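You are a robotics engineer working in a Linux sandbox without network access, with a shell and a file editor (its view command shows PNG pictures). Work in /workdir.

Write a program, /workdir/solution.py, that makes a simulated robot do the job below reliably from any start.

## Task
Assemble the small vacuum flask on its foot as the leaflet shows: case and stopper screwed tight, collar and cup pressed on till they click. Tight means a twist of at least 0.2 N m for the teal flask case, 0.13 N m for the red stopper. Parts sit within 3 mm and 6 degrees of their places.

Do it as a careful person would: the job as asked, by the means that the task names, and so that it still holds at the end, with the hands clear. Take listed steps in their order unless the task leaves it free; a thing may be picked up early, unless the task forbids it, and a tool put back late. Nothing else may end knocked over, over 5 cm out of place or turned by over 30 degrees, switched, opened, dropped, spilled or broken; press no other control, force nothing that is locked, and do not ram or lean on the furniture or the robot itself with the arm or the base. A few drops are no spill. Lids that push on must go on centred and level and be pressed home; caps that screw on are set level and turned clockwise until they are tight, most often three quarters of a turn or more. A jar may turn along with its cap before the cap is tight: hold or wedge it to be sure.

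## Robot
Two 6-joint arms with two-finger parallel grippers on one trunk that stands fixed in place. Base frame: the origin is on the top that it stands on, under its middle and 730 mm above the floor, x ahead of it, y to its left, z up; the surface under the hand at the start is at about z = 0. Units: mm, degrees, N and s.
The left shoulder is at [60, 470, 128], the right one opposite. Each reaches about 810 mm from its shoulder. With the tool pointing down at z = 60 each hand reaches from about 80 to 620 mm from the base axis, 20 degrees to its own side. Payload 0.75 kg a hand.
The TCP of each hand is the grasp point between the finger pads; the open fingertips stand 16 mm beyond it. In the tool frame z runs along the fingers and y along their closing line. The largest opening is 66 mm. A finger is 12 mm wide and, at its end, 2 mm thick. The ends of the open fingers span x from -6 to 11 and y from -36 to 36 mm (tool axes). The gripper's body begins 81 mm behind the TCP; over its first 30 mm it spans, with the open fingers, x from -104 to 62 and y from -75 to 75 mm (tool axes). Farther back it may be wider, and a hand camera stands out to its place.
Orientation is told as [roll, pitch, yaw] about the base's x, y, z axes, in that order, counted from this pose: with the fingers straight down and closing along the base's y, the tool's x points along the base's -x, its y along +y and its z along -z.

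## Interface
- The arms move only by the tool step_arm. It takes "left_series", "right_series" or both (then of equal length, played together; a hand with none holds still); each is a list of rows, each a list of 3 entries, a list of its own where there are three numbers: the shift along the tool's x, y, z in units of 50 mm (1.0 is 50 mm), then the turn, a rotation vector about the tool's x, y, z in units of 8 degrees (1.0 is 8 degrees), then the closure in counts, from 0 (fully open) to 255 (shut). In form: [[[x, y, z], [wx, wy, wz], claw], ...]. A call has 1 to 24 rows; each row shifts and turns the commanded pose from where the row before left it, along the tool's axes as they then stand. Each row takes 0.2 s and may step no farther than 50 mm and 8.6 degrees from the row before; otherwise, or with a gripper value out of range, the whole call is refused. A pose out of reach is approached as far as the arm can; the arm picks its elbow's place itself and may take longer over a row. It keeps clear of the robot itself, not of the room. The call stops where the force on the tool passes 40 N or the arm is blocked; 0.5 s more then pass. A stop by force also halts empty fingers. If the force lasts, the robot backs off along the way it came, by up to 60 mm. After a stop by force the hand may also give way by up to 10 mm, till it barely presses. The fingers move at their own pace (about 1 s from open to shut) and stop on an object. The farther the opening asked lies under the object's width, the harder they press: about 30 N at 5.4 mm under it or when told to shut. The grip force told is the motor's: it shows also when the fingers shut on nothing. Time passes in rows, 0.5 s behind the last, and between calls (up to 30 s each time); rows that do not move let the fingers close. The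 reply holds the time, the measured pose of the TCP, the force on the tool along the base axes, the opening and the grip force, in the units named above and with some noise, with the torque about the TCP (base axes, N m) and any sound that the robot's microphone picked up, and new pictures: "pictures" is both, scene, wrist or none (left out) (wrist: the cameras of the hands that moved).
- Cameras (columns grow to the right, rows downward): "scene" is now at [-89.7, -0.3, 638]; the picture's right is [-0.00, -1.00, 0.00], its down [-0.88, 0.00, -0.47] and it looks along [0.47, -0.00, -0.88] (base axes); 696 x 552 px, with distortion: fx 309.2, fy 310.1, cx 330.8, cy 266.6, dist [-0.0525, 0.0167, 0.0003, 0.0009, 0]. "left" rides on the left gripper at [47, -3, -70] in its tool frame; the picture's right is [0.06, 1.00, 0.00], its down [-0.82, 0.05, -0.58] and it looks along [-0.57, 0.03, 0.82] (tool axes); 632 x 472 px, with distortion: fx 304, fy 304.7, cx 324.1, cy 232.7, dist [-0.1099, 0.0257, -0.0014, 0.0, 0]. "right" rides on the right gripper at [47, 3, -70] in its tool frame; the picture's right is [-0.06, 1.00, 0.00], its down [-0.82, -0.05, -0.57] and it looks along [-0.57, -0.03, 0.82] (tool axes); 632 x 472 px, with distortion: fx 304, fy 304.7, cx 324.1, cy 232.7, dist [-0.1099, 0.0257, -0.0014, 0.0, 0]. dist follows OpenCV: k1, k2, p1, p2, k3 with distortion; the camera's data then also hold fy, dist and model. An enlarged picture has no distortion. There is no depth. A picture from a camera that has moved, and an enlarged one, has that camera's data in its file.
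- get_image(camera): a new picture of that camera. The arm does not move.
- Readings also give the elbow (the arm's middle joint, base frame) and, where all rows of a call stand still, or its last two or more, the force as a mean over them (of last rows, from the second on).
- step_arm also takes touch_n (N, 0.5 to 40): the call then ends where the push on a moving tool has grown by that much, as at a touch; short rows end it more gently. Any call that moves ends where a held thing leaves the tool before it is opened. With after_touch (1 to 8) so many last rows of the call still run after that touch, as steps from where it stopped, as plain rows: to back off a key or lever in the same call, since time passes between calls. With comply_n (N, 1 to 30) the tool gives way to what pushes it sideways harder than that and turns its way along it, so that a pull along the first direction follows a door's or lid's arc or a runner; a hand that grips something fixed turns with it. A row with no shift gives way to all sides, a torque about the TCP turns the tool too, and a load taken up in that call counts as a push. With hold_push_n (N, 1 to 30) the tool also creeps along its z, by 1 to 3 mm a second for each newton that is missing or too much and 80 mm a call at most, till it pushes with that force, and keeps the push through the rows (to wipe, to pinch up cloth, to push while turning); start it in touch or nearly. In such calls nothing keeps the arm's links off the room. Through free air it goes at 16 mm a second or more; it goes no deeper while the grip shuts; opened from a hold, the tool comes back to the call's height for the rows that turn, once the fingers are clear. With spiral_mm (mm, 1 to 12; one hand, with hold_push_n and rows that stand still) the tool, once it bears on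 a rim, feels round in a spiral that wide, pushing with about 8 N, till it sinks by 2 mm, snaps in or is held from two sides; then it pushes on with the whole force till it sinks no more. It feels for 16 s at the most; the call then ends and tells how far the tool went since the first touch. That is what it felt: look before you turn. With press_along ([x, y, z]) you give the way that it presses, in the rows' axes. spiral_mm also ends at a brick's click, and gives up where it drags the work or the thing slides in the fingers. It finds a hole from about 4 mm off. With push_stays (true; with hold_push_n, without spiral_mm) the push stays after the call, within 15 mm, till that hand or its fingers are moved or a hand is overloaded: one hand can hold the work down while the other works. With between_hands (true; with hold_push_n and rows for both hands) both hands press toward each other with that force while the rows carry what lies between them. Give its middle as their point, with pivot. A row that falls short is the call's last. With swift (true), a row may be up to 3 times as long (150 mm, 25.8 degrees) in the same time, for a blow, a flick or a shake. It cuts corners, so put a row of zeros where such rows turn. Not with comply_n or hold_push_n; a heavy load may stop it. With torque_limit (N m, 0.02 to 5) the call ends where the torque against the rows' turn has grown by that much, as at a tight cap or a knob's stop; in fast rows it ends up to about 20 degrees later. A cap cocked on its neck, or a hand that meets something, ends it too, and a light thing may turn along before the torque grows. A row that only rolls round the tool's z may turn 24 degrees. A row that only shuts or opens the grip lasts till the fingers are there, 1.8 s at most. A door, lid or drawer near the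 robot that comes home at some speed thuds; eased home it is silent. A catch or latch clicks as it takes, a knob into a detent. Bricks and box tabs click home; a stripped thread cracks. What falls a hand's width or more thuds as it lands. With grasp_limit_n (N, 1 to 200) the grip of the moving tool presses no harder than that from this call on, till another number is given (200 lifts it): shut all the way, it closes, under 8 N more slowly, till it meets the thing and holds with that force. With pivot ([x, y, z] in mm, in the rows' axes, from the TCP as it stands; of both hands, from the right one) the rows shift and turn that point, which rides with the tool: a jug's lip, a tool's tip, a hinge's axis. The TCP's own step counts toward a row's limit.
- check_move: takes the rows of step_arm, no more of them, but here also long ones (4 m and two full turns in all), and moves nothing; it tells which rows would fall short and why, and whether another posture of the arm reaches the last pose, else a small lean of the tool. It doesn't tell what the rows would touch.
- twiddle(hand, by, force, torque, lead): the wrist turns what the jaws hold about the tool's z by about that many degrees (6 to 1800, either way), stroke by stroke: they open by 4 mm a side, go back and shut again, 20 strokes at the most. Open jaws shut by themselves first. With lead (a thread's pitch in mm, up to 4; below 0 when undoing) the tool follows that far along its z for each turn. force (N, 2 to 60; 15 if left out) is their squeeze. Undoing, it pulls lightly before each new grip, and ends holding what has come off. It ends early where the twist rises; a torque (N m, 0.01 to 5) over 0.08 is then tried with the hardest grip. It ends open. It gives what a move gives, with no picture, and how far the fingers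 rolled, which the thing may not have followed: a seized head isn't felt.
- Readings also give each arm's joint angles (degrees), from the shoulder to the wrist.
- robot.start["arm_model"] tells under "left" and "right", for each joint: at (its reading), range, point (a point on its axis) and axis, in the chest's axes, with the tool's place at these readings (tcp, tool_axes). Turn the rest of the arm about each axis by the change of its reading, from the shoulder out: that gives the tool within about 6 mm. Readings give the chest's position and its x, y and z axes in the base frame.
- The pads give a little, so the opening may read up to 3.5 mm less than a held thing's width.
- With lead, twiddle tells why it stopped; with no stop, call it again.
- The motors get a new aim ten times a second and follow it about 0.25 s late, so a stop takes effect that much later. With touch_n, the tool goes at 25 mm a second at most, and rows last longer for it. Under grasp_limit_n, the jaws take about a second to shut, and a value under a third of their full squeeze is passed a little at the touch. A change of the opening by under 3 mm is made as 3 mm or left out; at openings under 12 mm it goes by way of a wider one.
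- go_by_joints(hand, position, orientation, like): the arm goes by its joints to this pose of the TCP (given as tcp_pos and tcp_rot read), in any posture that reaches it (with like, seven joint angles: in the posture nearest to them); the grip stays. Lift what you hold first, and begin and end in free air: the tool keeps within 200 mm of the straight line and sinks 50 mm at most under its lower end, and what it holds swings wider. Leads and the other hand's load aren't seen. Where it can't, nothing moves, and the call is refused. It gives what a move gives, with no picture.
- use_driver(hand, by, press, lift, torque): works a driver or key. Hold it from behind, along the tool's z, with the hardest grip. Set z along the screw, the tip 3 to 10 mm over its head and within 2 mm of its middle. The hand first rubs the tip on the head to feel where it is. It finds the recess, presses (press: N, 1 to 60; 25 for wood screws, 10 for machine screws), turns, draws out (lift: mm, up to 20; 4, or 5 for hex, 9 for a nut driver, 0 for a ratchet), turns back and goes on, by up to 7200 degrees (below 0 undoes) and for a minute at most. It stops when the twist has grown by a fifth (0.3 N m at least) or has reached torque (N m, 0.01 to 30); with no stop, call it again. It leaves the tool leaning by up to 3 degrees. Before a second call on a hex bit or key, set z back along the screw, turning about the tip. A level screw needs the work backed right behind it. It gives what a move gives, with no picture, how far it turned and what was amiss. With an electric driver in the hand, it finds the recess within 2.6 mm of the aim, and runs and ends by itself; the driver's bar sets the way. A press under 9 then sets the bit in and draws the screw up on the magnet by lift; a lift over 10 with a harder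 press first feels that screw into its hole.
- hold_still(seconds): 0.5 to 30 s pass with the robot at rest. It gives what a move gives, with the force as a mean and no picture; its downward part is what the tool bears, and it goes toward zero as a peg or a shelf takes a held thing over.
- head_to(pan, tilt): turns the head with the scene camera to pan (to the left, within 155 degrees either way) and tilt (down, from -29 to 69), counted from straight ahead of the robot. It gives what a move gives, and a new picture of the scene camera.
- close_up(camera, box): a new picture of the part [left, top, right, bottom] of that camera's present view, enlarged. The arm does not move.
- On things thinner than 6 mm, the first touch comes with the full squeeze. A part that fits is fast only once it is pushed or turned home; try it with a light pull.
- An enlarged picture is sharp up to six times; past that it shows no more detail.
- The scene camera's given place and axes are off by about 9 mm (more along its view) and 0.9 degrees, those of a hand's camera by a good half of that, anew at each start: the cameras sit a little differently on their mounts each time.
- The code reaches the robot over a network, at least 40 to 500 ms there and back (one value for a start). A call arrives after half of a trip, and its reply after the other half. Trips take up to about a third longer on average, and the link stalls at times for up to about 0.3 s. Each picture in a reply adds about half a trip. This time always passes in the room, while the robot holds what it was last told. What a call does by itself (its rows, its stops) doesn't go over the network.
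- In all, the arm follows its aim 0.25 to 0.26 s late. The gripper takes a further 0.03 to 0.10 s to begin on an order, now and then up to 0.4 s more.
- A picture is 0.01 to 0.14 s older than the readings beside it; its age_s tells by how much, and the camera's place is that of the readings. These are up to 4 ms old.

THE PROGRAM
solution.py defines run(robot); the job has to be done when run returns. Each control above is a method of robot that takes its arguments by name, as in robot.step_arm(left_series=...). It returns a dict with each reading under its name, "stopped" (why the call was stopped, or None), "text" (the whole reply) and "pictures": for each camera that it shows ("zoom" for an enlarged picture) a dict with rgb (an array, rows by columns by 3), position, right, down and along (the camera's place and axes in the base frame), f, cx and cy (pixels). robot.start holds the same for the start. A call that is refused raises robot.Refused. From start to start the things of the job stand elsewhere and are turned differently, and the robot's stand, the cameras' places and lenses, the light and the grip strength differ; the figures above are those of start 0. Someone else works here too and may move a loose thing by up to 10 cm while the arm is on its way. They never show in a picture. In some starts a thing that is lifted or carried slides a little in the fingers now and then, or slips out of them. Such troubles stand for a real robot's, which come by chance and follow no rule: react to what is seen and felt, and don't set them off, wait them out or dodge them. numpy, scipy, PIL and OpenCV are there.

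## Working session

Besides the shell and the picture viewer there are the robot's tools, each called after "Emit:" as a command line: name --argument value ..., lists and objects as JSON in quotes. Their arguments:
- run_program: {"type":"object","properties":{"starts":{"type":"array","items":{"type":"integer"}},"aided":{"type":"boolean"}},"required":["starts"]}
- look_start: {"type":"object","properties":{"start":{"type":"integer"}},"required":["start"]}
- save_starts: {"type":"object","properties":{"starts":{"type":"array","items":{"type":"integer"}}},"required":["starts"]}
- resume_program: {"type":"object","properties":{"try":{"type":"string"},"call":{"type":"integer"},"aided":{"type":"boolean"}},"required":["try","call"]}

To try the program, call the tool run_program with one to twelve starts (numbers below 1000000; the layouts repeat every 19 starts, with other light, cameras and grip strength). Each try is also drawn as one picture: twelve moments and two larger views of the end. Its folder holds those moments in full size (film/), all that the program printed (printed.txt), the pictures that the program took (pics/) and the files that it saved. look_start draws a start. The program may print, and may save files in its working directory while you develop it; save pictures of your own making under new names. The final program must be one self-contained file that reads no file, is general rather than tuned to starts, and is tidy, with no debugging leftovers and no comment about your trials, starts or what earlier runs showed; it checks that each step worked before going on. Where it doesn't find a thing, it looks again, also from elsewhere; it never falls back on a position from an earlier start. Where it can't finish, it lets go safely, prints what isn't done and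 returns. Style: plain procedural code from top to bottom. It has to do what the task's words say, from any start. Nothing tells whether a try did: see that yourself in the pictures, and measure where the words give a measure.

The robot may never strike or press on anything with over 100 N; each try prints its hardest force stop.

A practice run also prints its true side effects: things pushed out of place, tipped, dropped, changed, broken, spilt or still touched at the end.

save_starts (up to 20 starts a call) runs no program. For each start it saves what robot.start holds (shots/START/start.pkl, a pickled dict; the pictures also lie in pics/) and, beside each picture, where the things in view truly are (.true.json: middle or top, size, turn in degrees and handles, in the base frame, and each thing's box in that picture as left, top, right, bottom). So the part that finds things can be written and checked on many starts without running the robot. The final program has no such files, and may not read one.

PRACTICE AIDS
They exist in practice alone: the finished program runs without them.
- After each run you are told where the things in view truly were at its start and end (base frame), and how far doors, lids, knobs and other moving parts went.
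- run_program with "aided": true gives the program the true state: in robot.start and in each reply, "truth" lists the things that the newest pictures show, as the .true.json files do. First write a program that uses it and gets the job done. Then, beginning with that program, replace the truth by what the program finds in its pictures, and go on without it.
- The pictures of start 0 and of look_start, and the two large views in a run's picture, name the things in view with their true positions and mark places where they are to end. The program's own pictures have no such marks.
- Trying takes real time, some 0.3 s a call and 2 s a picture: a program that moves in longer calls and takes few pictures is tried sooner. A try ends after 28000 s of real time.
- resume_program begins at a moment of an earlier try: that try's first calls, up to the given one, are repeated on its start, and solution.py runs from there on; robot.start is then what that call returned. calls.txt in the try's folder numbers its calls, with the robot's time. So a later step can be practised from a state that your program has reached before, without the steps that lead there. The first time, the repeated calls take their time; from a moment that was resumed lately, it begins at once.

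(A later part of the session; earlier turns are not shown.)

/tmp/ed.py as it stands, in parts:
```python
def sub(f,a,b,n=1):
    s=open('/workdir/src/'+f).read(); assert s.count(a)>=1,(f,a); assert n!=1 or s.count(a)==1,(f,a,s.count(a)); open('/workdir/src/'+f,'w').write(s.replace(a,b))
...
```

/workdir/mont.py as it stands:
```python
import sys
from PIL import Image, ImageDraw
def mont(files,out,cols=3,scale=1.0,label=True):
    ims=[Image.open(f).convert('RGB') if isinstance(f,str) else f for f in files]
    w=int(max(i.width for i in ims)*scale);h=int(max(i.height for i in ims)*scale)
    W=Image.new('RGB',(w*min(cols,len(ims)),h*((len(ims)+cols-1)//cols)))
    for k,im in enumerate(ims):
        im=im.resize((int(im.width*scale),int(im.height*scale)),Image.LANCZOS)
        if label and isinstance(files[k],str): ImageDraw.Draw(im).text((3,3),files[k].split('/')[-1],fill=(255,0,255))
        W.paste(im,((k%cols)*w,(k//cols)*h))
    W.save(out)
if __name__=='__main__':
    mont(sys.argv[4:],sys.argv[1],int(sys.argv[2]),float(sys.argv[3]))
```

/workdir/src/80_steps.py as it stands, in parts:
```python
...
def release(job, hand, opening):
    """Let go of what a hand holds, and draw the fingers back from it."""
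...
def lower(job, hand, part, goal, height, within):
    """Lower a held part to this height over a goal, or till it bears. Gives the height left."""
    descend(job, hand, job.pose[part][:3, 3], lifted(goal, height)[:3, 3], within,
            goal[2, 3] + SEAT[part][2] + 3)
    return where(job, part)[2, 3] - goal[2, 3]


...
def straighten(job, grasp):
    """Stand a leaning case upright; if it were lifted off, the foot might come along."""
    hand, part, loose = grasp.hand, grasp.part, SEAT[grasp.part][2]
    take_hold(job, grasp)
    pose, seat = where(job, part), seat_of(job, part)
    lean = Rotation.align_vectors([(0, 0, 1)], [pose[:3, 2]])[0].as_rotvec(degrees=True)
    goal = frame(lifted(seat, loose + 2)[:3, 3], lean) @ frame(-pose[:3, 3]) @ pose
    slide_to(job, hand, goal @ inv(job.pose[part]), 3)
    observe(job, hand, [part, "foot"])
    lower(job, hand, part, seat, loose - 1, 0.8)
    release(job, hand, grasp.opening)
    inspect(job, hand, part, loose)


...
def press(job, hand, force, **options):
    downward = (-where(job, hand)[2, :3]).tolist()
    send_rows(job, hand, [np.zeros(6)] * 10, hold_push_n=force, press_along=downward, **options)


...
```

```bash
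cd /workdir; cat src/60_plan.py src/70_look.py; ls runs/048_start44; cat devtools.py
```

```text
# ---------------------------------------------------------------- keeping clear

@lru_cache(maxsize=None)
def hand_points(opening):
    """Points on the gripper's faces in the tool frame, and which are on the fingers' ends."""
    sections = np.vstack([np.linspace(a, b, 3, endpoint=False) for a, b in zip(FINGER, FINGER[1:])])
    points = [(x, side * (opening / 2 + y), z) for z, x0, x1, thick in sections
              for x in (x0, (x0 + x1) / 2, x1) for y in (0, thick) for side in (-1, 1)]
    for low, high in PALM:
        grid = product(*(np.linspace(a, b, int((b - a) / 22) + 2) for a, b in zip(low, high)))
        points += [point for point in grid if ((point == low) | (point == high)).any()]
    return np.array(points), np.array(points)[:, 2] > -60


def cylinder(start, end, radius):
    axis = np.subtract(end, start)
    pose = frame(start)
    pose[:3, :3] = Rotation.align_vectors([axis], [(0, 0, 1)])[0].as_matrix()
    return inv(pose), radius, norm(axis)


def other_hand(hand):
    return HANDS[hand == "left"]


def surroundings(job, hand, touched=()):
    """What a hand has to keep clear of, mostly as cylinders; its finger ends may meet `touched`."""
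    other = other_hand(hand)
    elbow, wrist = (link[:3, 3] for link in link_poses(other, job.joints[other])[2:4])
    solids = [(*cylinder(*piece), np.inf, False) for piece in (*TRUNK, (elbow, wrist, 45))]
    blocks = [(inv(where(job, other)), hand_boxes(job.opening[other]))]
    load = np.zeros((0, 3))
    for name in PROFILE:
        if name in job.pose and job.parent[name] == hand:
            load = apply(job.pose[name], np.r_[hull_points(name), solid_points(name)])
        elif name in job.pose:
            pose = where(job, name)
            solids.append((inv(pose), RADIUS[name], HEIGHT[name], np.inf, name in touched))
            if name == "foot":
                solids.append((inv(pose), 46, 15, np.inf, False))
                blocks.append((inv(pose), np.r_[PLATE[:1], NEXT_DOOR]))
            if name == "case":
                top = middle(name, pose)[2] + (47 if abs(pose[2, 2]) > 0.9 else 25)
                solids.append((inv(pose @ frame((0, 0, 52))), 53, 80, top, name in touched))
    into, radius, length, top, allowed = map(np.array, zip(*solids))
    return SimpleNamespace(into=into, radius=radius[:, None], length=length[:, None],
                           top=top[:, None], allowed=allowed, blocks=blocks, load=load,
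                           leaflet=job.leaflet, opening=round(job.opening[hand]))


def clearance(hand, joints, room):
    """The least distance of an arm and its load from the surroundings."""
    links = link_poses(hand, joints)
    local, ends = hand_points(room.opening)
    forearm = apply(links[2], [(x, 0, 0) for x in range(0, 301, 50)])
    points = np.r_[apply(links[6], np.r_[local, room.load]), forearm]
    ends = np.r_[ends, np.ones(len(room.load), bool), np.zeros(len(forearm), bool)]
    x, y, z = (room.into[:, :3, :3] @ points.T + room.into[:, :3, 3:]).transpose(1, 0, 2)
    beside = np.sqrt(x * x + y * y) - room.radius
    beyond = abs(z - room.length / 2) - room.length / 2
    away = np.maximum(np.maximum(beside, beyond), points[:, 2] - room.top)
    away[np.ix_(room.allowed, ends)] = np.inf
    away = np.minimum(away.min(0), points[:, 2] + 2 * ends)
    for into, boxes in room.blocks:
        local = apply(into, points).T
        outside = np.maximum(boxes[:, 0, :, None] - local, local - boxes[:, 1, :, None])
        away = np.minimum(away, outside.max(1).min(0))
    if room.leaflet is not None:
        x, y, z = apply(inv(room.leaflet), points).T
        _, half, high = LEAFLET[2]
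        away = np.minimum(away, np.max([0.34 * z - 0.94 * x, abs(y) - half, z - high], 0))
    away[-len(forearm):] -= 35
    return away.min()


def awkwardness(job, hand, tool, room, least=3):
    """How unfit a pose of the tool is: near to things or joint limits. Infinite if impossible."""
    joints = joints_for(hand, tool)
    if (joints < JOINT_LOW - 5).any() or (joints > JOINT_HIGH + 5).any():
        return np.inf
    reading = reading_for(job, hand, tool)
    spare = np.minimum(reading - JOINT_LOW, JOINT_HIGH - reading)
    if spare.min() < 0:
        return np.inf
    free = clearance(hand, joints, room)
    if free < least:
        return np.inf
    return (3 * np.exp(-free / 8) + np.exp(-spare / [3, 5, 10, 10, 12, 8]).sum()
            + (abs(joints[3]) + abs(joints[5])) / 600)


def travel(job, hand, tool):
    """Bring the tool to a pose through free air, by a short way that is clear."""
    if job.aim[hand] is None:
        take_aim(job, hand)
    room = surroundings(job, hand)
    stations = [job.joints[hand], reading_for(job, hand, tool)]
    for pose, up, back in product((where(job, hand), tool), (50, 120, 200, 280), (0, 100, 200)):
        home = (SHOULDER[hand] + [100, 0, 0] - pose[:3, 3]) * [1, 1, 0]
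        joints = reading_for(job, hand, frame(home / norm(home) * back + [0, 0, up]) @ pose)
        stations.append(np.clip(joints, JOINT_LOW, JOINT_HIGH))
    places = np.array([link_poses(hand, joints)[6][:3, 3] for joints in stations])

    def free(joints):
        return clearance(hand, joints + joint_errors(hand, joints, job.errors[hand]), room)

    at_ends = np.array([free(joints) for joints in stations[:2]])

    def toll(a, b):
        """What a leg costs beyond its length, for passing nearer to things than is wanted."""
        lack = 0
        for joints in joint_path(hand, stations[a], stations[b], 30):
            from_ends = norm(link_poses(hand, joints)[6][:3, 3] - places[:2], axis=1)
            lack = max(lack, min(30, *(at_ends - 3 + 0.15 * from_ends)) - free(joints))
            if lack > 10:
                return np.inf
        return 60 * lack

    costs, checked = norm(places[:, None] - places, axis=2) + 30, set()
    while True:
        lengths, onward = dijkstra(costs, indices=1, return_predecessors=True)
        require(lengths[0] < np.inf, f"no way is clear for the {hand} arm")
        legs = [(0, onward[0])]
        while legs[-1][1] != 1:
            legs.append((legs[-1][1], onward[legs[-1][1]]))
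        if checked.issuperset(legs):
            break
        for a, b in set(legs) - checked:
            costs[b, a] += toll(a, b)
        checked.update(legs)
    follow(job, hand, [joints for a, b in legs
                       for joints in joint_path(hand, stations[a], stations[b], 35)])


def park(job, hand):
    """Raise a hand in front of its own shoulder, out of the scene camera's way."""
    tool = frame((250, SHOULDER[hand][1], 280)) @ DOWN
    if norm(gap(where(job, hand), tool)) > 15:
        travel(job, hand, tool)


# ---------------------------------------------------------------- choosing grasps

# Where a part may be taken, best first: the height of the pads on it, the lowest that the
# fingertips may reach, the width between the pads, and how far beside the axis they close.
# The seal would squash, so it is taken by its wall.
HOLDS = {"cushion": [(15, 12, 40, 0)], "ring": [(6, 2, 51, 0)],
         "seal": [(9.5, 3.5, 9, 14.5), (9.5, 3.5, 9, -14.5)],
         "collar": [(19, 12.5, 49, 0)], "stopper": [(22, 14.5, 37, 0)], "cup": [(33, 18, 59, 0)],
         "liner": [(105, 0, 47, 0), (116, 0, 47, 0), (88, 0, 47, 0), (141, 130, 29.5, 0)],
         "case": [(142, 0, 59, 0), (171, 161.5, 45, 0)]}
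SQUEEZE = {"cushion": 4, "liner": 25, "ring": 10, "seal": 10, "case": 200, "collar": 15,
           "stopper": 15, "cup": 15}
# The heights at which a part is taken across its whole width, just to shift it or turn it over.
WAISTS = {"cushion": (6, 13), "liner": (40, 70, 105), "ring": (3, 7), "seal": (3, 7),
          "case": (35, 142), "collar": (14, 18), "stopper": (17, 23), "cup": (20, 33)}
ON_EDGE = (70, 75, 80, 90)


def new_grasp(part, point, tilt, beyond, **rest):
    """A grasp with the fingertips so far beyond a point of the part; its tool is in that frame."""
    tool = frame(point) @ leaning(tilt) @ frame((0, 0, beyond) - PAD)
    return SimpleNamespace(part=part, tool=tool, tilt=tilt, **rest)


def placing_grasps(part):
    """The grasps with which a part can be put into its seat."""
    tilts = (10, 0, 20, -20, 30, -30, 40, -40, 50, -50)
    if part == "seal":
        tilts = tilts[:6]
    if part in LONG:
        tilts = (-70, -50, -60, -80, -90, -100, -30, 0, 60, 70, 80, 90)
    for (rank, hold), tight, tilt in product(enumerate(HOLDS[part]), (0, 1), tilts):
        height, lowest, width, beside = hold
        drop, lean = np.cos(np.radians(tilt)), abs(np.sin(np.radians(tilt)))
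        beyond = min(6 if tight else 14, (height - lowest - 5 * lean) / max(drop, 0.1))
        cost = abs(tilt - tilts[0]) / (25 if part == "cup" else 60) + 0.7 * rank + 1.5 * tight
        yield new_grasp(part, (0, beside, height), tilt, beyond, width=width, shut=0,
                        opening=min(66, round(width) + (10 if tight else 18)),
                        back=90 if part in LONG else HEIGHT[part] - lowest + 35, cost=cost)


def shifting_grasps(part):
    """Grasps from any side, for a part that has to be laid out anew."""
    width = 2 * RADIUS[part]
    for height, beyond, tilt in product(WAISTS[part], (10, 5, 2), range(-180, 180, 5)):
        yield new_grasp(part, (0, 0, height), tilt, beyond, width=width,
                        shut=width - 5 if part == "seal" else 0,
                        opening=min(66, round(width) + 16), back=35 + width / 2 + beyond,
                        cost=3 / beyond)


def on_stack(job, part, pose):
    return norm((pose - seat_of(job, part))[:2, 3]) < 15 and pose[2, 3] > 12


def rise(job, part, pose):
    """How far a part has to be lifted from a pose to be free."""
    if on_stack(job, part, pose):
        return max(10, seat_of(job, part)[2, 3] + SEAT[part][3] + 15 - pose[2, 3])
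    return 35


def room_at(job, hand, part, pose):
    """The surroundings of an empty hand that works on a part in this pose."""
    trial = imagined(job)
    put(trial, part, None, pose, np.zeros(6))
    stack = ["foot", *stacked(job)] if on_stack(job, part, pose) else []
    return surroundings(trial, hand, [part, *stack])


def best_turn(job, hand, pose, grip, room, back, up):
    """The least awkward turn of a grip about a part's axis, with room to draw back and to lift."""
    best = np.inf, None
    for turn in range(0, 360, 10):
        tool = spun(pose, turn) @ grip
        cost = 4 * abs(tool[2, 1]) if tool[2, 3] > 100 or tool[2, 2] < -0.3 else np.inf
        if cost < best[0]:
            cost += awkwardness(job, hand, tool, room) / 2
        if cost < best[0]:
            cost += sum(awkwardness(job, hand, other, room)
                        for other in (backed(hand, tool, back), lifted(tool, up))) / 2
        if cost < best[0]:
            best = cost, turn
    return best


def ways_to_reach(job, part, grasps, up, hands=HANDS):
    """Those of the grasps that reach a part where it rests, with hand and turn; the best first."""
    pose, ways = where(job, part), []
    rooms = {hand: room_at(job, hand, part, pose) for hand in hands}
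    for grasp, hand in product(grasps, hands):
        rooms[hand].opening = grasp.opening
        cost, turn = best_turn(job, hand, pose, grasp.tool, rooms[hand], grasp.back, up)
        if turn is not None:
            failures = [other for other in job.failed if other and other.part == part
                        and other.hand == hand and abs(other.tilt - grasp.tilt) < 15]
            cost += 0.3 * len(failures) ** 2
            ways.append(SimpleNamespace(**dict(vars(grasp), hand=hand, turn=turn,
                                               cost=grasp.cost + cost)))
    return sorted(ways, key=lambda grasp: grasp.cost)


def best_way(job, part, ways, goal):
    """The one of these grasps by which a part is best set down at the goal, if any."""
    rooms = {hand: room_at(job, hand, part, goal) for hand in HANDS}
    best, up = (np.inf, None), rise(job, part, goal)
    for grasp in ways:
        if grasp.cost < best[0]:
            rooms[grasp.hand].opening = grasp.opening
            cost, _ = best_turn(job, grasp.hand, goal, grasp.tool, rooms[grasp.hand], 45, up)
            if grasp.cost + cost < best[0]:
                best = grasp.cost + cost, grasp
    return best[1]


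def way_to_seat(job, part):
    """The best grasp that takes a part from where it rests straight to its seat, if any."""
    pose = where(job, part)
    if part in LONG or tilt_of(pose) < 30:
        ways = ways_to_reach(job, part, placing_grasps(part), rise(job, part, pose))
        return best_way(job, part, ways, seat_of(job, part))
    return None


def tool_for(job, grasp):
    return spun(where(job, grasp.part), grasp.turn) @ grasp.tool


def way_to_drag(job, grasp):
    """Where to drag a long part that only the fingertips of a rolled hand can reach, if at all."""
    hand, part, tool = grasp.hand, grasp.part, tool_for(job, grasp)
    if part not in LONG or abs(tool[2, 1]) < 0.5:
        return None
    trial, best = imagined(job), (grasp.cost - 2, None)
    put(trial, part, hand, inv(tool) @ where(job, part), np.zeros(6))
    room = surroundings(trial, hand)
    room.opening = grasp.opening
    for heading in np.radians(range(0, 360, 20)):
        for length in range(20, 181, 20):
            shift = frame((length * np.cos(heading), length * np.sin(heading), 0))
            if awkwardness(job, hand, lifted(shift @ tool, 16), room, 15) == np.inf:
                break
            put(trial, part, None, shift @ where(job, part), np.zeros(6))
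            after = length % 60 == 0 and way_to_seat(trial, part)
            if after and after.cost + length / 200 < best[0]:
                best = after.cost + length / 200, trial.pose[part]
    return best[1]


def spare_places(job, hand, part, tilt):
    """Poses in which a part can be set down with room around it, those in easy reach first."""
    others = [apply(where(job, name), solid_points(name))
              for name in PROFILE if name in job.pose and name != part]
    others = np.vstack(others + [apply(where(job, "foot"), box_corners(PLATE[0]))])
    spots = sorted(product(range(160, 401, 40), range(-440, 441, 40), [0]),
                   key=lambda spot: norm(np.subtract(spot, (300, SHOULDER[hand][1] / 2, 0))))
    rest, points = on_table(part, tilt), solid_points(part)
    for spot, turn in product(spots, range(0, 360, 45) if tilt else [0]):
        pose = frame(spot, (0, 0, turn)) @ rest
        if norm(apply(pose, points)[:, None, :2] - others[:, :2], axis=2).min() > 45:
            yield pose


def clears_table(grasp, pose):
    """Whether the hand stays over the table when it holds a part in this pose."""
    points, ends = hand_points(grasp.opening)
    return any((apply(spun(pose, turn) @ grasp.tool, points)[:, 2] + 2 * ends).min() > 3
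               for turn in (0, 90, 180, 270))


def way_to_table(job, part):
    """A grasp and a pose on the table that bring a part nearer to its seat.
< truncated lines 314-348 >
...--------------------------------------------------------------- looking

def find_fingers(job, hand):
    """Learn how the camera sits on a hand from where it sees the open fingers."""
    job.lens[hand] = prepared(job.robot.start["pictures"][hand], hand + " camera")
    measure(job, job.lens[hand], hand)


def aim_head(job):
    """Turn the scene camera to the table, and divide its view of the work area in four."""
    picture = act(job, "head_to", pan=0, tilt=63)["pictures"]["scene"]
    put(job, "scene camera", None, camera_pose(picture), [7, 7, 10, 1, 1, 1])
    job.lens["scene"] = picture
    pixels = project(picture, apply(inv(camera_pose(picture)), table_grid(40)))
    pixels = np.clip(pixels, 0, np.array(picture["rgb"].shape[1::-1]) - 1)
    low, size = pixels.min(0), np.ptp(pixels, axis=0)
    job.tiles = [np.r_[low + size * corner, low + size * np.add(corner, 0.52)]
                 for corner in product((0, 0.48), repeat=2)]


def overview(job, focus=750):
    """One sharp picture of the work area, put together from enlarged parts."""
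    tiles = [enlarged(job, "scene", box) for box in job.tiles]
    spans = [(np.array([(0, 0), tile["rgb"].shape[1::-1]]) - [tile["cx"], tile["cy"]]) / tile["f"]
             for tile in tiles]
    low, high = np.min(spans, (0, 1)) * focus, np.max(spans, (0, 1)) * focus
    width, height = (high - low).astype(int)
    rgb = np.zeros((height, width, 3), np.uint8)
    for tile in tiles:
        k = focus / tile["f"]
        shift = np.array([(k, 0, -low[0] - k * tile["cx"]), (0, k, -low[1] - k * tile["cy"])])
        cv2.warpAffine(tile["rgb"], shift, (width, height), rgb, borderMode=cv2.BORDER_TRANSPARENT)
    return prepared(dict(rgb=rgb, f=focus, cx=-low[0], cy=-low[1]), "scene camera")


def look_closer(job, part):
    """Make sure which way up a fallen part lies, in a much enlarged picture."""
    lens = job.lens["scene"]
    centre = project(lens, apply(inv(where(job, "scene camera")), middle(part, where(job, part))))
    centre = np.clip(centre, 80, np.array(lens["rgb"].shape[1::-1]) - 81)
    picture = enlarged(job, "scene", np.r_[centre - 80, centre + 80])
    search(job, prepared(picture, "scene camera"), [part])


def locate(job, picture):
    """Find the things whose place is not known or has changed."""
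    wanted = [name for name in COLOUR if name not in job.pose]
    for part in PARTS:
        if part in job.pose and job.parent[part] is None:
            loosen(job, part, [2, 2, 0, 0, 0, 2])
            if not measure(job, picture, part):
                wanted.append(part)
    search(job, picture, wanted)
    for part in wanted:
        if part in job.upset and part in job.pose:
            look_closer(job, part)


def suppose_seated(job, picture, part):
    """Take a lost part to have dropped into its seat if its colour shows there."""
    inside = apply(lifted(seat_of(job, part), SEAT[part][2]), solid_points(part))
    if sample(job, picture, of_colour(tints(job, picture), part), inside).mean() > 0.5:
        put_in_seat(job, part, SEAT[part][2])


def survey(job):
    """See from the head where the loose things are, and whether the stack still stands."""
    picture = overview(job)
    locate(job, picture)
    for part in PARTS[len(job.done):][:1]:
        if part in job.upset and part not in job.pose:
            suppose_seated(job, picture, part)
    stack = stacked(job)
    for part in stack:
        fast = part in job.done and "case" in job.done
        if fast or track(job, picture, part, [2, 2, 2, 2, 2, 0]) or seen_closely(job, part):
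            break
        print(f"The {part} has left its place.")
        lose(job, part)
    if stacked(job) != stack:
        locate(job, picture)


def observe(job, hand, names):
    """Take a picture with a hand's camera and measure these things. Gives those it showed."""
    picture = photograph(job, hand)
    seen = []
    for name in names:
        if name == "foot":
            found = measure(job, picture, name)
        elif job.parent[name] == hand:
            slides = likely_slides(job, picture, name)
            found = track(job, picture, name, [1.5, 1, 1.5, 3, 3, 3], slides)
        elif job.parent[name] is None:
            found = track(job, picture, name, [3, 3, 0.5, 1, 1, 2])
        else:
            found = track(job, picture, name, [0.7, 0.7, 0.5, 2, 2, 0])
        if found:
            seen.append(name)
    return seen


def viewing(point, tilt, heading, distance):
    """The pose of a tool whose camera sees the point between the fingers from this far."""
    back = frame((0.375 * distance - 47, 0, 70 - 0.927 * distance))
    return frame(point) @ leaning(tilt, heading) @ back


def views_of(job, hand, point, distance):
    """The poses from which a hand can view a point with room to spare, the easiest first."""
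    room = surroundings(job, hand)
    tools = [viewing(point, tilt, heading, distance)
             for tilt in (20, -10, -35, -65) for heading in range(0, 360, 20)]
    costs = np.array([awkwardness(job, hand, tool, room, 30) for tool in tools])
    return [tools[i] for i in costs.argsort() if costs[i] < np.inf]


def seen_closely(job, name):
    """Whether a hand's camera shows a thing where it is believed to be."""
    for hand in HANDS:
        for tool in views_of(job, hand, apply(where(job, name), (0, 0, HEIGHT[name])), 170)[:1]:
            travel(job, hand, tool)
            seen = observe(job, hand, [name])
            park(job, hand)
            if seen:
                return True
    return False


def hunt(job, name):
    """Search the table with the hands' cameras for a thing that the head does not see."""
    spots = list(product((400, 250, 80), (0, 200, -200, 400, -400)))
    if name in job.last:
        last = job.last[name][:2]
        spots = [last] + sorted(spots, key=lambda spot: norm(spot - last))
    for (x, y), far_side in product(spots, (False, True)):
        hand = HANDS[bool(y < 0) != far_side]
        for tool in views_of(job, hand, (x, y, 0), 380)[:1]:
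            set_jaws(job, hand, 66)
            travel(job, hand, tool)
            search(job, photograph(job, hand), [name])
            park(job, hand)
        if name in job.pose:
            return
    job.failed += [None] * 5
    raise RuntimeError(f"the {name} is nowhere to be seen")


def calibrate(job, hand):
    """Learn an arm's errors by viewing the plate from postures that differ much."""
    visited, seen = [], []

    def novelty(tool):
        joints = reading_for(job, hand, tool)
        return min([norm((joints - other) * [3, 3, 3, 1, 1, 0.5]) for other in visited], default=0)

    doubt_arm(job, hand)
    for distance in (330, 200, 200, 200, 200, 200):
        views = views_of(job, hand, middle("foot", where(job, "foot")), distance)
        if views:
            travel(job, hand, max(views, key=novelty))
            seen += observe(job, hand, ["foot"])
            visited.append(job.joints[hand])
    park(job, hand)
    require(len(seen) > 3, f"the {hand} camera did not make out the plate")
    job.calibrated.append(hand)


def showing(job, hand, tool, name):
    """How much of a thing's upper end the hand's camera would see from a pose of the tool."""
    viewer = hand + " camera"
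    trial = copy(job)
    trial.joints = {**job.joints, hand: reading_for(job, hand, tool)}
    points, _ = visible_edges(trial, viewer, name)
    points = points[points[:, 2] > HEIGHT[name] - 25]
    pose = inv(where(trial, viewer)) @ where(trial, name)
    return in_picture(job.lens[hand], pose, points, 15).sum()


def peek(job, hand, tool, name):
    """Go to a pose near this one from which the camera sees a thing past the hand's load."""
    room = surroundings(job, hand)
    best = 0, None
    for shift in product(range(-90, 91, 30), range(-90, 91, 30), (15, 40, 70)):
        view = frame(shift) @ tool
        worth = np.exp(-norm(shift) / 150)
        if worth * 250 > best[0] and awkwardness(job, hand, view, room, 8) < np.inf:
            worth *= showing(job, hand, view, name)
            if worth > best[0]:
                best = worth, view
    if best[1] is not None:
        travel(job, hand, best[1])


calls.txt
dev.txt
film
film.png
m001_case.jpg
m001_case.pkl
m002_case.jpg
m002_case.pkl
m003_case.jpg
m003_case.pkl
m004_case.jpg
m004_case.pkl
m005_foot.jpg
m005_foot.pkl
m006_foot.jpg
m006_foot.pkl
m007_case.jpg
m007_case.pkl
m008_case.jpg
m008_case.pkl
m009_case.jpg
m009_case.pkl
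pics
printed.txt
solution.py

# ======== development only
import pickle,time as _time
np.set_printoptions(precision=2,suppress=True,linewidth=200)
TRUE={'cushion':'black liner cushion','liner':'silvered glass liner','ring':'orange shoulder ring','seal':'white mouth seal','case':'teal flask case','collar':'cream pouring collar','stopper':'red stopper','cup':'cream cup','foot':'flask foot'}
def say(*a):
    with open('dev.txt','a') as f: print(*a,file=f)
def truth_of(reply,name):
    t=reply.get('truth') or []
    if isinstance(t,dict): t=t.get('things',t)
    for x in t:
        if x['name']==TRUE.get(name,name): return x
def overlay(job,picture,name,fit,tag):
    im=cv2.resize(picture['rgb'],None,fx=2,fy=2,interpolation=cv2.INTER_CUBIC)
    poses={o:where(job,o) for o in (*HANDS,*job.pose)}
    for pose,col in((poses[name],(255,0,255)),(fit.pose,(0,255,0))):
        poses[name]=pose;P,T=visible_edges(job,picture['viewer'],name,poses)
        for u in project(picture,apply(inv(poses[picture['viewer']])@pose,P)):
            if abs(u).max()<5000: cv2.circle(im,(int(round(u[0]*2+.5)),int(round(u[1]*2+.5))),1,col,-1)
    if not picture['viewer'].startswith('scene'): im=np.ascontiguousarray(im[::-1,::-1])
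    cv2.putText(im,tag,(10,30),0,.9,(255,255,0),2);return im
def state_of(job):
    d={k:v for k,v in vars(job).items() if k not in('robot','reply')}
    d['lens']={h:{k:v for k,v in p.items() if k not in('rgb','smooth','ridges')} for h,p in d.get('lens',{}).items()};return d
_measure=measure;_match=match;LOUD=[0];COUNT=[0];CALLS=[0]
def match(job,picture,name):
    fit=_match(job,picture,name)
    if not LOUD[0] or picture['viewer'].startswith('scene') and picture['f']==750: return fit
    COUNT[0]+=1
    tag=f"{COUNT[0]:03d}@{CALLS[0]} {picture['viewer'][:5]} {name} share {fit.share:.2f} n {fit.count} surprise {fit.surprise:.1f}"
    t=truth_of(job.reply,name);tr=''
    if t and name in HEIGHT: tr=f"est-true {middle(name,fit.pose)-t['centre']} tilt {angle(fit.pose[:3,2],(0,0,1)):.1f}/{t['tilt']}"
    if fit.count==0: return fit
    say('   ',tag,'step',fit.step,'sd',np.sqrt((fit.slope@job.cover@fit.slope.T).diagonal()[:3]),tr)
    if SAVE:
        cv2.imwrite(f'm{COUNT[0]:03d}_{name}.jpg',overlay(job,picture,name,fit,tag)[...,::-1],[cv2.IMWRITE_JPEG_QUALITY,80])
        pickle.dump((name,{k:v for k,v in picture.items() if k not in('smooth','ridges')},state_of(job),fit.pose,job.reply.get('truth')),open(f'm{COUNT[0]:03d}_{name}.pkl','wb'))
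    return fit
SAVE=True
def measure(job,picture,name):
    LOUD[0]=1;r=_measure(job,picture,name);LOUD[0]=0;return r
def held_at(job,h):
    for n in PARTS:
        if job.parent.get(n)==h and 'foot' in job.pose and norm(where(job,n)[:2,3]-where(job,'foot')[:2,3])<15 and SEAT[n][0] in job.pose:
            return f"seat+{(where(job,n)-seat_of(job,n))[:3,3].round(1)} {angle(where(job,n)[:3,2],(0,0,1)):.1f}deg"
    return where(job,h)[:3,3].round(1)
_act=act;_enl=enlarged
def enlarged(job,camera,box):
    CALLS[0]+=1;return _enl(job,camera,box)
def act(job,control,**k):
    try: r=_act(job,control,**k)
    except job.robot.Refused as e:
        say('REFUSED',control,e);raise
    except RuntimeError:
        CALLS[0]+=1;say('LOST',CALLS[0],job.reply['stopped'],job.reply.get('heard'),[(h,where(job,h)[:3,3].round(),job.opening[h]) for h in HANDS]);raise
    CALLS[0]+=1
    if 'pictures' not in k or r['stopped']:
        h=k.get('hand') or ('left' if 'left_series' in k else 'right')
        opts={a:(len(b) if a.endswith('series') else b) for a,b in k.items() if a not in('position','orientation','like','hand')}
        extra=[l for l in r['text'].split('\n') if not l.startswith(('left_','right_','time_s','chest','head pan','left joints allow','right joints allow')) and l.strip()]
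        say(f"  #{CALLS[0]} {r['time_s']:.1f}s {control} {h[0]} {opts} at {held_at(job,h)} F {r[h+'_ft_force']} open {r[h+'_opening']} grip {r[h+'_grip_force']}",r['stopped'] or '',' | '.join(extra)[:400])
    return r
def brief(r):
    if isinstance(r,SimpleNamespace): return ' '.join(f'{k}={v:.1f}' if isinstance(v,float) else f'{k}={v}' for k,v in vars(r).items() if k!='tool')
    if isinstance(r,tuple): return [brief(x) for x in r]
    if isinstance(r,np.ndarray) and r.shape==(4,4): return f'{r[:3,3].round()} axis {r[:3,2].round(2)}'
    return r
def _traced(name):
    f=globals()[name]
    def g(job,*a,**k):
        say(f'> {name}',*[x for x in a if isinstance(x,(str,int,float,list))]);t=_time.process_time()
        r=f(job,*a,**k)
        say(f'< {name}',brief(r),f'cpu {_time.process_time()-t:.1f}')
        if name in SNAP: pickle.dump(state_of(job),open(f'state{CALLS[0]:03d}.pkl','wb'))
        return r
    globals()[name]=g
SNAP=('survey',)
for _n in('survey','calibrate','drag','straighten','way_to_seat','way_to_table','from_above','from_beside','hold_collar','look_closer','pick','screw','tighten','press_home','mount','lower','lay_out','insert','inspect','hunt','seen_closely'):
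    if _n in globals(): _traced(_n)
def resumed(robot):
    import base64,zlib
    job=SimpleNamespace(**pickle.loads(zlib.decompress(base64.b64decode(STATE))),robot=robot,reply=robot.start);CALLS[0]=STATE_CALL
    return job
def tr(job,hand,part):
    r=job.reply;t=[truth_of(r,n) for n in(part,'foot')]
    say('     j6',job.joints[hand][5].round(1),'tcp',where(job,hand)[:3,3].round(1),'tilt',angle(where(job,hand)[:3,2],(0,0,-1)).round(1),'F',r[hand+'_ft_force'],'T',r[hand+'_torque'],[(x['centre'],x['yaw'],x['tilt']) for x in t if x],r['stopped'] or '')

_print=print
def say(*a):
    with open('dev.txt','a') as f: _print(*a,file=f)
def print(*a):
    say('!!',*a);_print(f'#{CALLS[0]}',*a)
    import sys,traceback
    if sys.exc_info()[0] not in(None,RuntimeError): _print(traceback.format_exc()[-900:])
_is_seated=is_seated
def is_seated(job,part,height):
    r=_is_seated(job,part,height);t=truth_of(job.reply,part)
    if on_stack(job,part,where(job,part)): say('SEATED',part,height,r,(where(job,part)-seat_of(job,part))[:3,3].round(1),round(angle(where(job,part)[:3,2],(0,0,1)),1),t and (t['centre'],t['tilt']))
    return r
_turn_down=turn_down
def turn_down(job,hand,rows,pace,torque):
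    r=_turn_down(job,hand,rows,pace,torque)
    t={n:truth_of(job.reply,n) for n in('stopper','collar','case','foot')}
    say('   TURN',r,'j6',job.joints[hand][5].round(1),'T',job.reply[hand+'_torque'],'helper',job.reply[other_hand(hand)+'_ft_force'],where(job,other_hand(hand))[2,3].round(1),[(n,x['centre'][2],x['yaw']) for n,x in t.items() if x])
    return r
```

```bash
cd /workdir; python3 mont.py /tmp/m.jpg 3 0.45 runs/048_start44/m00[1-9]_*.jpg; cat runs/048_start44/printed.txt | tail -20
```

```text
    mount(job,'case');show('end')
    ~~~~~^^^^^^^^^^^^
  File "solution.py", line 2107, in g
    r=f(job,*a,**k)
  File "solution.py", line 1965, in mount
    straighten(job, grasp)
    ~~~~~~~~~~^^^^^^^^^^^^
  File "solution.py", line 2107, in g
    r=f(job,*a,**k)
  File "solution.py", line 1833, in straighten
    inspect(job, hand, part, loose)
    ~~~~~~~^^^^^^^^^^^^^^^^^^^^^^^^
  File "solution.py", line 2107, in g
    r=f(job,*a,**k)
  File "solution.py", line 1849, in inspect
    require(seen_closely(job, part), f"the {part} is not in its seat")
    ~~~~~~~^^^^^^^^^^^^^^^^^^^^^^^^^^^^^^^^^^^^^^^^^^^^^^^^^^^^^^^^^^^
  File "solution.py", line 938, in require
    raise RuntimeError(trouble)
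RuntimeError: the case is not in its seat
```

View /tmp/m.jpg

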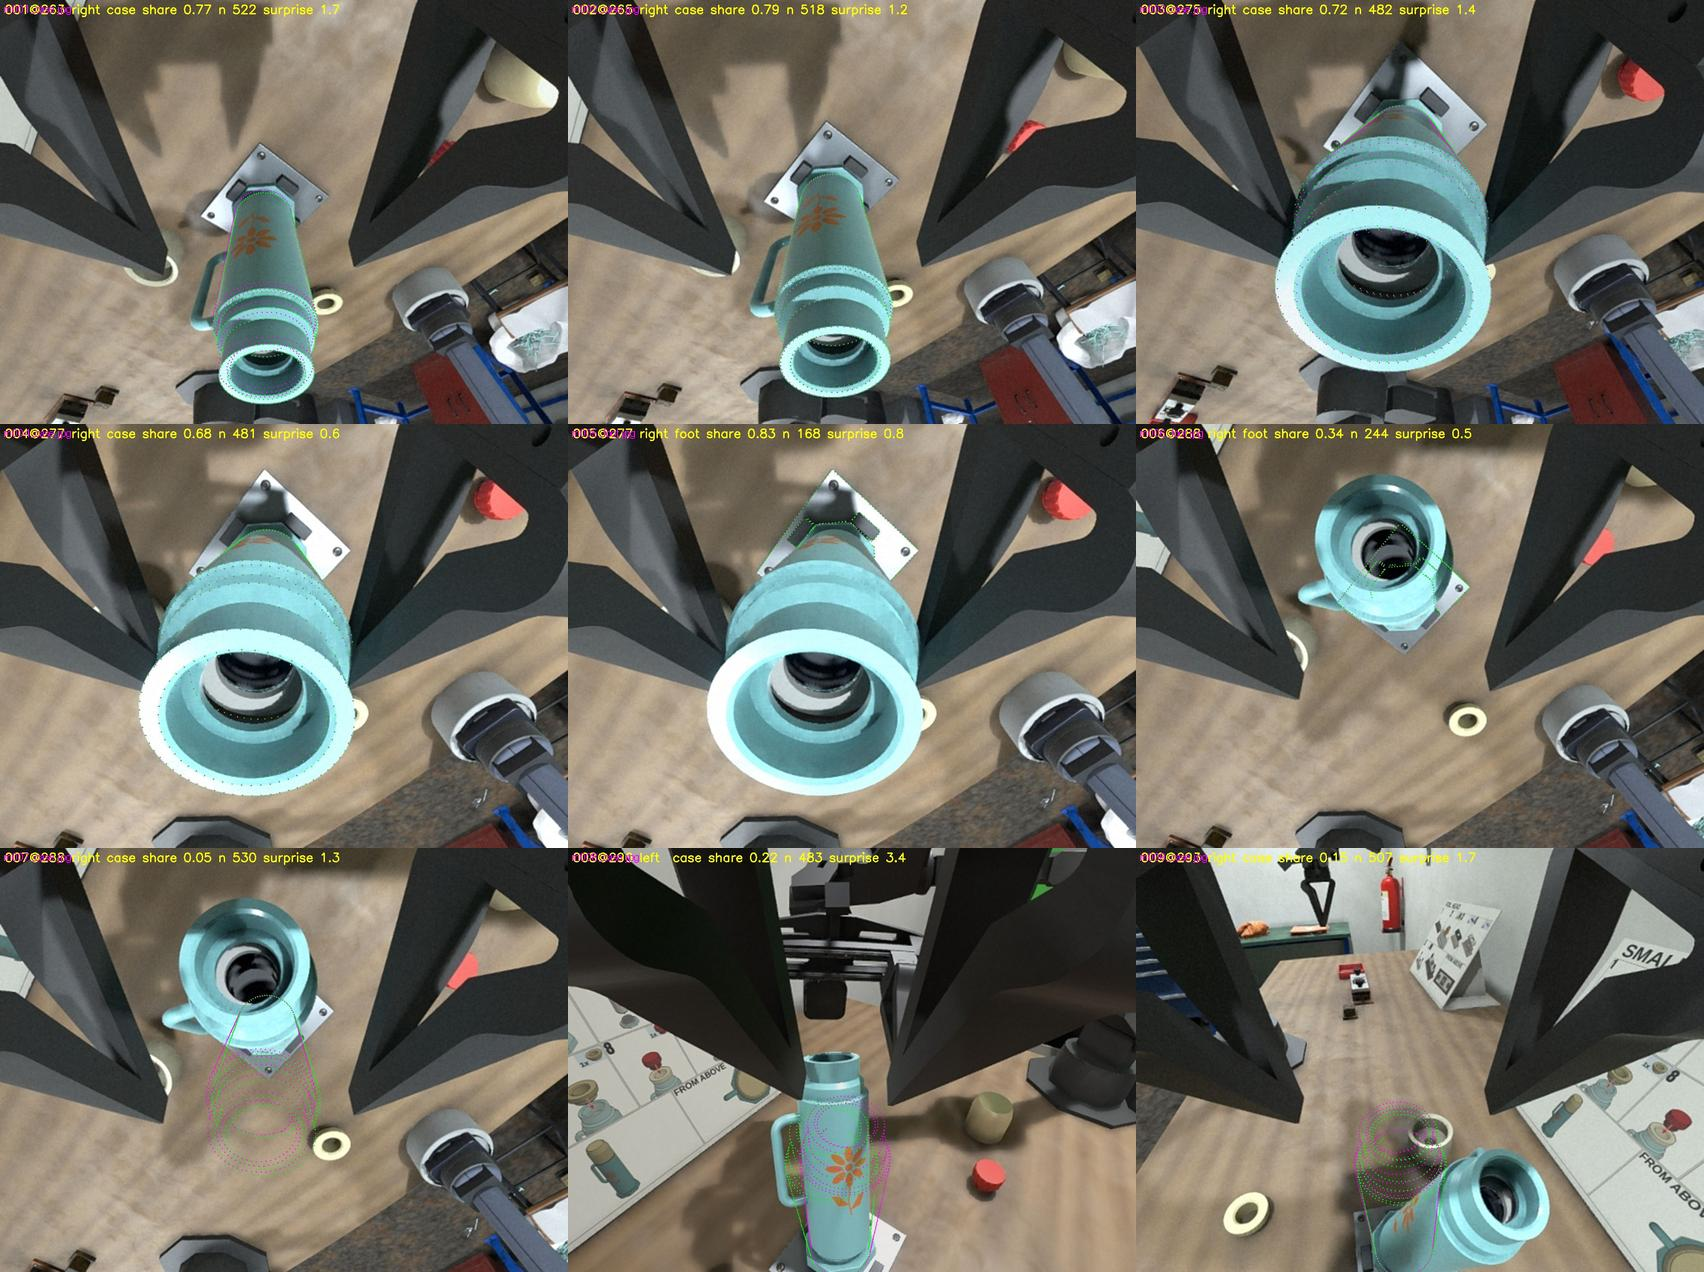

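```bash
cd /workdir; cat /tmp/probe4.py; cat /tmp/ed.py; cat /tmp/s.sh; python3 - <<'E'
exec(open('/tmp/ed.py').read())
sub('80_steps.py','''    lower(job, hand, part, seat, loose - 1, 0.8)
    release(job, hand, grasp.opening)
''','''    if lower(job, hand, part, seat, loose - 1, 0.8) > loose + 4:
        press(job, hand, 10, spiral_mm=5)
    release(job, hand, grasp.opening)
''')
E
./build.sh devtools.py /tmp/state.py /tmp/probe4.py
```

```text
def run(robot):
    job=resumed(robot);take_readings(job,robot.start)
    def show(tag):
        r=job.reply
        _print(tag,[(x['name'][-4:],x['centre'],x['yaw'],x['tilt']) for x in (truth_of(r,'case'),truth_of(r,'foot')) if x])
    mount(job,'case');show('end')
def sub(f,a,b,n=1):
    s=open('/workdir/src/'+f).read(); assert s.count(a)>=1,(f,a); assert n!=1 or s.count(a)==1,(f,a,s.count(a)); open('/workdir/src/'+f,'w').write(s.replace(a,b))
def between(f,a,b,new):
    s=open('/workdir/src/'+f).read(); i=s.index(a); j=s.index(b,i) if b else len(s); open('/workdir/src/'+f,'w').write(s[:i]+new+s[j:])
#!/bin/sh
# summary of runs
for d in /workdir/runs/$1_start*; do echo "== $d"; grep "TURN True\|heard\|SEATED\|!!\|LOST\|REFUSED" $d/dev.txt | sed "s/step_arm //; s/  */ /g; s/'press_along': \[[^]]*\]//; s/'\(left\|right\)_series': //; s/^SEATED/S/; s/ helper.*\(\[('stopper\)/ \1/; s/, ('foot.*//" | cut -c1-${2:-150}; done
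```

Emit:
resume_program --try "046_start44" --call 260 --aided true

```text
start 44: the program crashed; ended at 479 s after 30 calls; force stops 0; side effects: none; picture: runs/049_start44/film.png
truly, at the start (base frame, mm): black liner cushion middle [161.0, 31.0, 10.0], turned -119.0 degrees; silvered glass liner middle [383.0, 282.0, 24.0], turned -74.0 degrees; orange shoulder ring middle [449.0, 80.0, 7.0], turned 98.0 degrees; white mouth seal middle [209.0, 132.0, 6.0], turned -146.0 degrees; teal flask case middle [443.0, -162.0, 24.0], turned -166.0 degrees; cream pouring collar middle [129.0, 101.0, 11.0], turned -7.0 degrees; red stopper middle [192.0, -141.0, 15.0], turned 27.0 degrees; cream cup middle [212.0, -241.0, 29.0], turned -19.0 degrees; flask foot middle [300.0, 30.0, 16.0], turned -90.0 degrees; flask leaflet middle [624.0, 30.0, 133.0], turned -90.0 degrees
truly, at the end (base frame, mm): silvered glass liner middle [301.0, 22.0, 102.0], turned -31.0 degrees; white mouth seal middle [300.0, 11.0, 174.0], turned -105.0 degrees; teal flask case middle [307.0, 31.0, 118.0], turned -126.0 degrees; cream pouring collar middle [129.0, 101.0, 11.0], turned -7.0 degrees; red stopper middle [192.0, -141.0, 15.0], turned 27.0 degrees; cream cup middle [212.0, -241.0, 29.0], turned -19.0 degrees; flask foot middle [300.0, 36.0, 20.0], turned -92.0 degrees; burnt flower die middle [270.0, 640.0, 16.0], turned -90.0 degrees; flask leaflet middle [624.0, 30.0, 133.0], turned -90.0 degrees; silver foil guide middle [310.0, 820.0, 40.0], turned -90.0 degrees; black die frame middle [310.0, 820.0, 29.0], turned -90.0 degrees
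Traceback (most recent call last):
  File "solution.py", line 2150, in run
    mount(job,'case');show('end')
    ~~~~~^^^^^^^^^^^^
  File "solution.py", line 2108, in g
    r=f(job,*a,**k)
  File "solution.py", line 1966, in mount
    straighten(job, grasp)
    ~~~~~~~~~~^^^^^^^^^^^^
  File "solution.py", line 2108, in g
    r=f(job,*a,**k)
  File "solution.py", line 1834, in straighten
    inspect(job, hand, part, loose)
    ~~~~~~~^^^^^^^^^^^^^^^^^^^^^^^^
  File "solution.py", line 2108, in g
    r=f(job,*a,**k)
  File "solution.py", line 1851, in inspect
    require(is_seated(job, part, height), f"the {part} sits askew")
    ~~~~~~~^^^^^^^^^^^^^^^^^^^^^^^^^^^^^^^^^^^^^^^^^^^^^^^^^^^^^^^^
  File "solution.py", line 938, in require
    raise RuntimeError(trouble)
RuntimeError: the case sits askew
```

```bash
cd /workdir; tail -22 runs/049_start44/dev.txt | cut -c1-400
```

```text
> lower right case 7 0.8
  #276 442.1s step_arm r {'right_series': 1} at seat+[ 0.1  2.3 17.3] 0.8deg F [2.4, 2.6, 3.0] open 57.2 grip 33.1  
  #277 442.9s step_arm r {'right_series': 1} at seat+[ 0.8  0.8 17.3] 0.4deg F [1.9, 2.3, 6.3] open 57.2 grip 33.2  
  #278 443.7s step_arm r {'right_series': 1} at seat+[ 0.8  0.7 17.3] 0.4deg F [2.9, 2.9, 4.6] open 57.2 grip 33.0  
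  #279 444.4s step_arm r {'right_series': 1} at seat+[ 0.1 -0.7 17.4] 0.2deg F [0.6, 1.8, 2.6] open 57.2 grip 33.3  
  #280 445.2s step_arm r {'right_series': 1} at seat+[ 0.1 -0.9 17.3] 0.2deg F [2.1, 1.1, 7.4] open 57.2 grip 32.7  
  #281 446.0s step_arm r {'right_series': 1} at seat+[-0.2 -0.8 17.3] 0.2deg F [0.6, -0.9, 7.6] open 57.2 grip 33.2  
< lower 17.290295105124102 cpu 0.0
  #282 462.8s step_arm r {'right_series': 10, 'hold_push_n': 10, 'press_along': [-0.8688852510588119, -0.0334136939499231, 0.493884546781013], 'spiral_mm': 5} at seat+[ 3.8  2.4 16.5] 1.3deg F [-1.6, -0.3, 9.6] open 57.2 grip 32.8  the right tool went since the first touch: [6.1, 1.4, -0.9]
  #283 463.6s go_by_joints r {} at seat+[ 3.8  2.5 16.7] 1.3deg F [0.0, 0.2, 0.7] open 57.2 grip 32.4  
  #284 464.8s step_arm r {'right_series': 2} at [299.9  27.5 177.8] F [0.2, 0.0, 0.1] open 66.0 grip 0.0  
  #285 466.4s step_arm r {'right_series': 5} at [299.4  26.9 199.1] F [0.1, -0.7, -2.0] open 66.0 grip 0.2  
  #286 468.0s step_arm r {'right_series': 5} at [325.4  -3.7 219.7] F [0.3, 0.9, -1.7] open 66.0 grip 0.1  
> inspect right case 8
    006@287 right foot share 0.81 n 283 surprise 1.9 step [-0.68  0.65 -0.67  0.07  0.08  0.02] sd [0.41 0.41 0.55] est-true [-7.62 -6.19 -7.54] tilt 0.2/9
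    007@287 right case share 0.25 n 519 surprise 3.7 step [-0.24 -0.35 -0.85  3.58 -0.49  0.01] sd [0.72 0.73 1.1 ] est-true [-14.87  -7.62  -5.02] tilt 3.6/9
> seen_closely case
  #288 474.1s step_arm l {'left_series': 16} at [271.5  70.3 281.4] F [-2.2, 3.3, -1.5] open 27.0 grip 0.1  
    008@289 left  case share 0.66 n 418 surprise 4.1 step [ 0.72  0.86  3.86  7.28 -0.73  0.01] sd [1.45 1.41 1.29] est-true [-14.28 -12.07  -0.86] tilt 7.3/9
  #290 479.3s step_arm l {'left_series': 17} at [251.  468.8 279.1] F [1.9, 0.6, 1.6] open 27.0 grip 0.1  
< seen_closely True cpu 0.5
SEATED case 8 False [0.3 0.3 9.8] 7.3 ([307.0, 31.0, 118.0], 9)
```

```bash
cd /workdir; python3 - <<'E'
exec(open('/tmp/ed.py').read())
sub('80_steps.py','''    if lower(job, hand, part, seat, loose - 1, 0.8) > loose + 4:
        press(job, hand, 10, spiral_mm=5)
''','''    lower(job, hand, part, seat, loose - 1, 0.8)
''')
E
./build.sh devtools.py; rm -rf /tmp/src_050; cp -r src /tmp/src_050; df -h /workdir | tail -1; du -sh runs
```

```text
/dev/vda        252G   13G   69G  16% /
12G	runs
```

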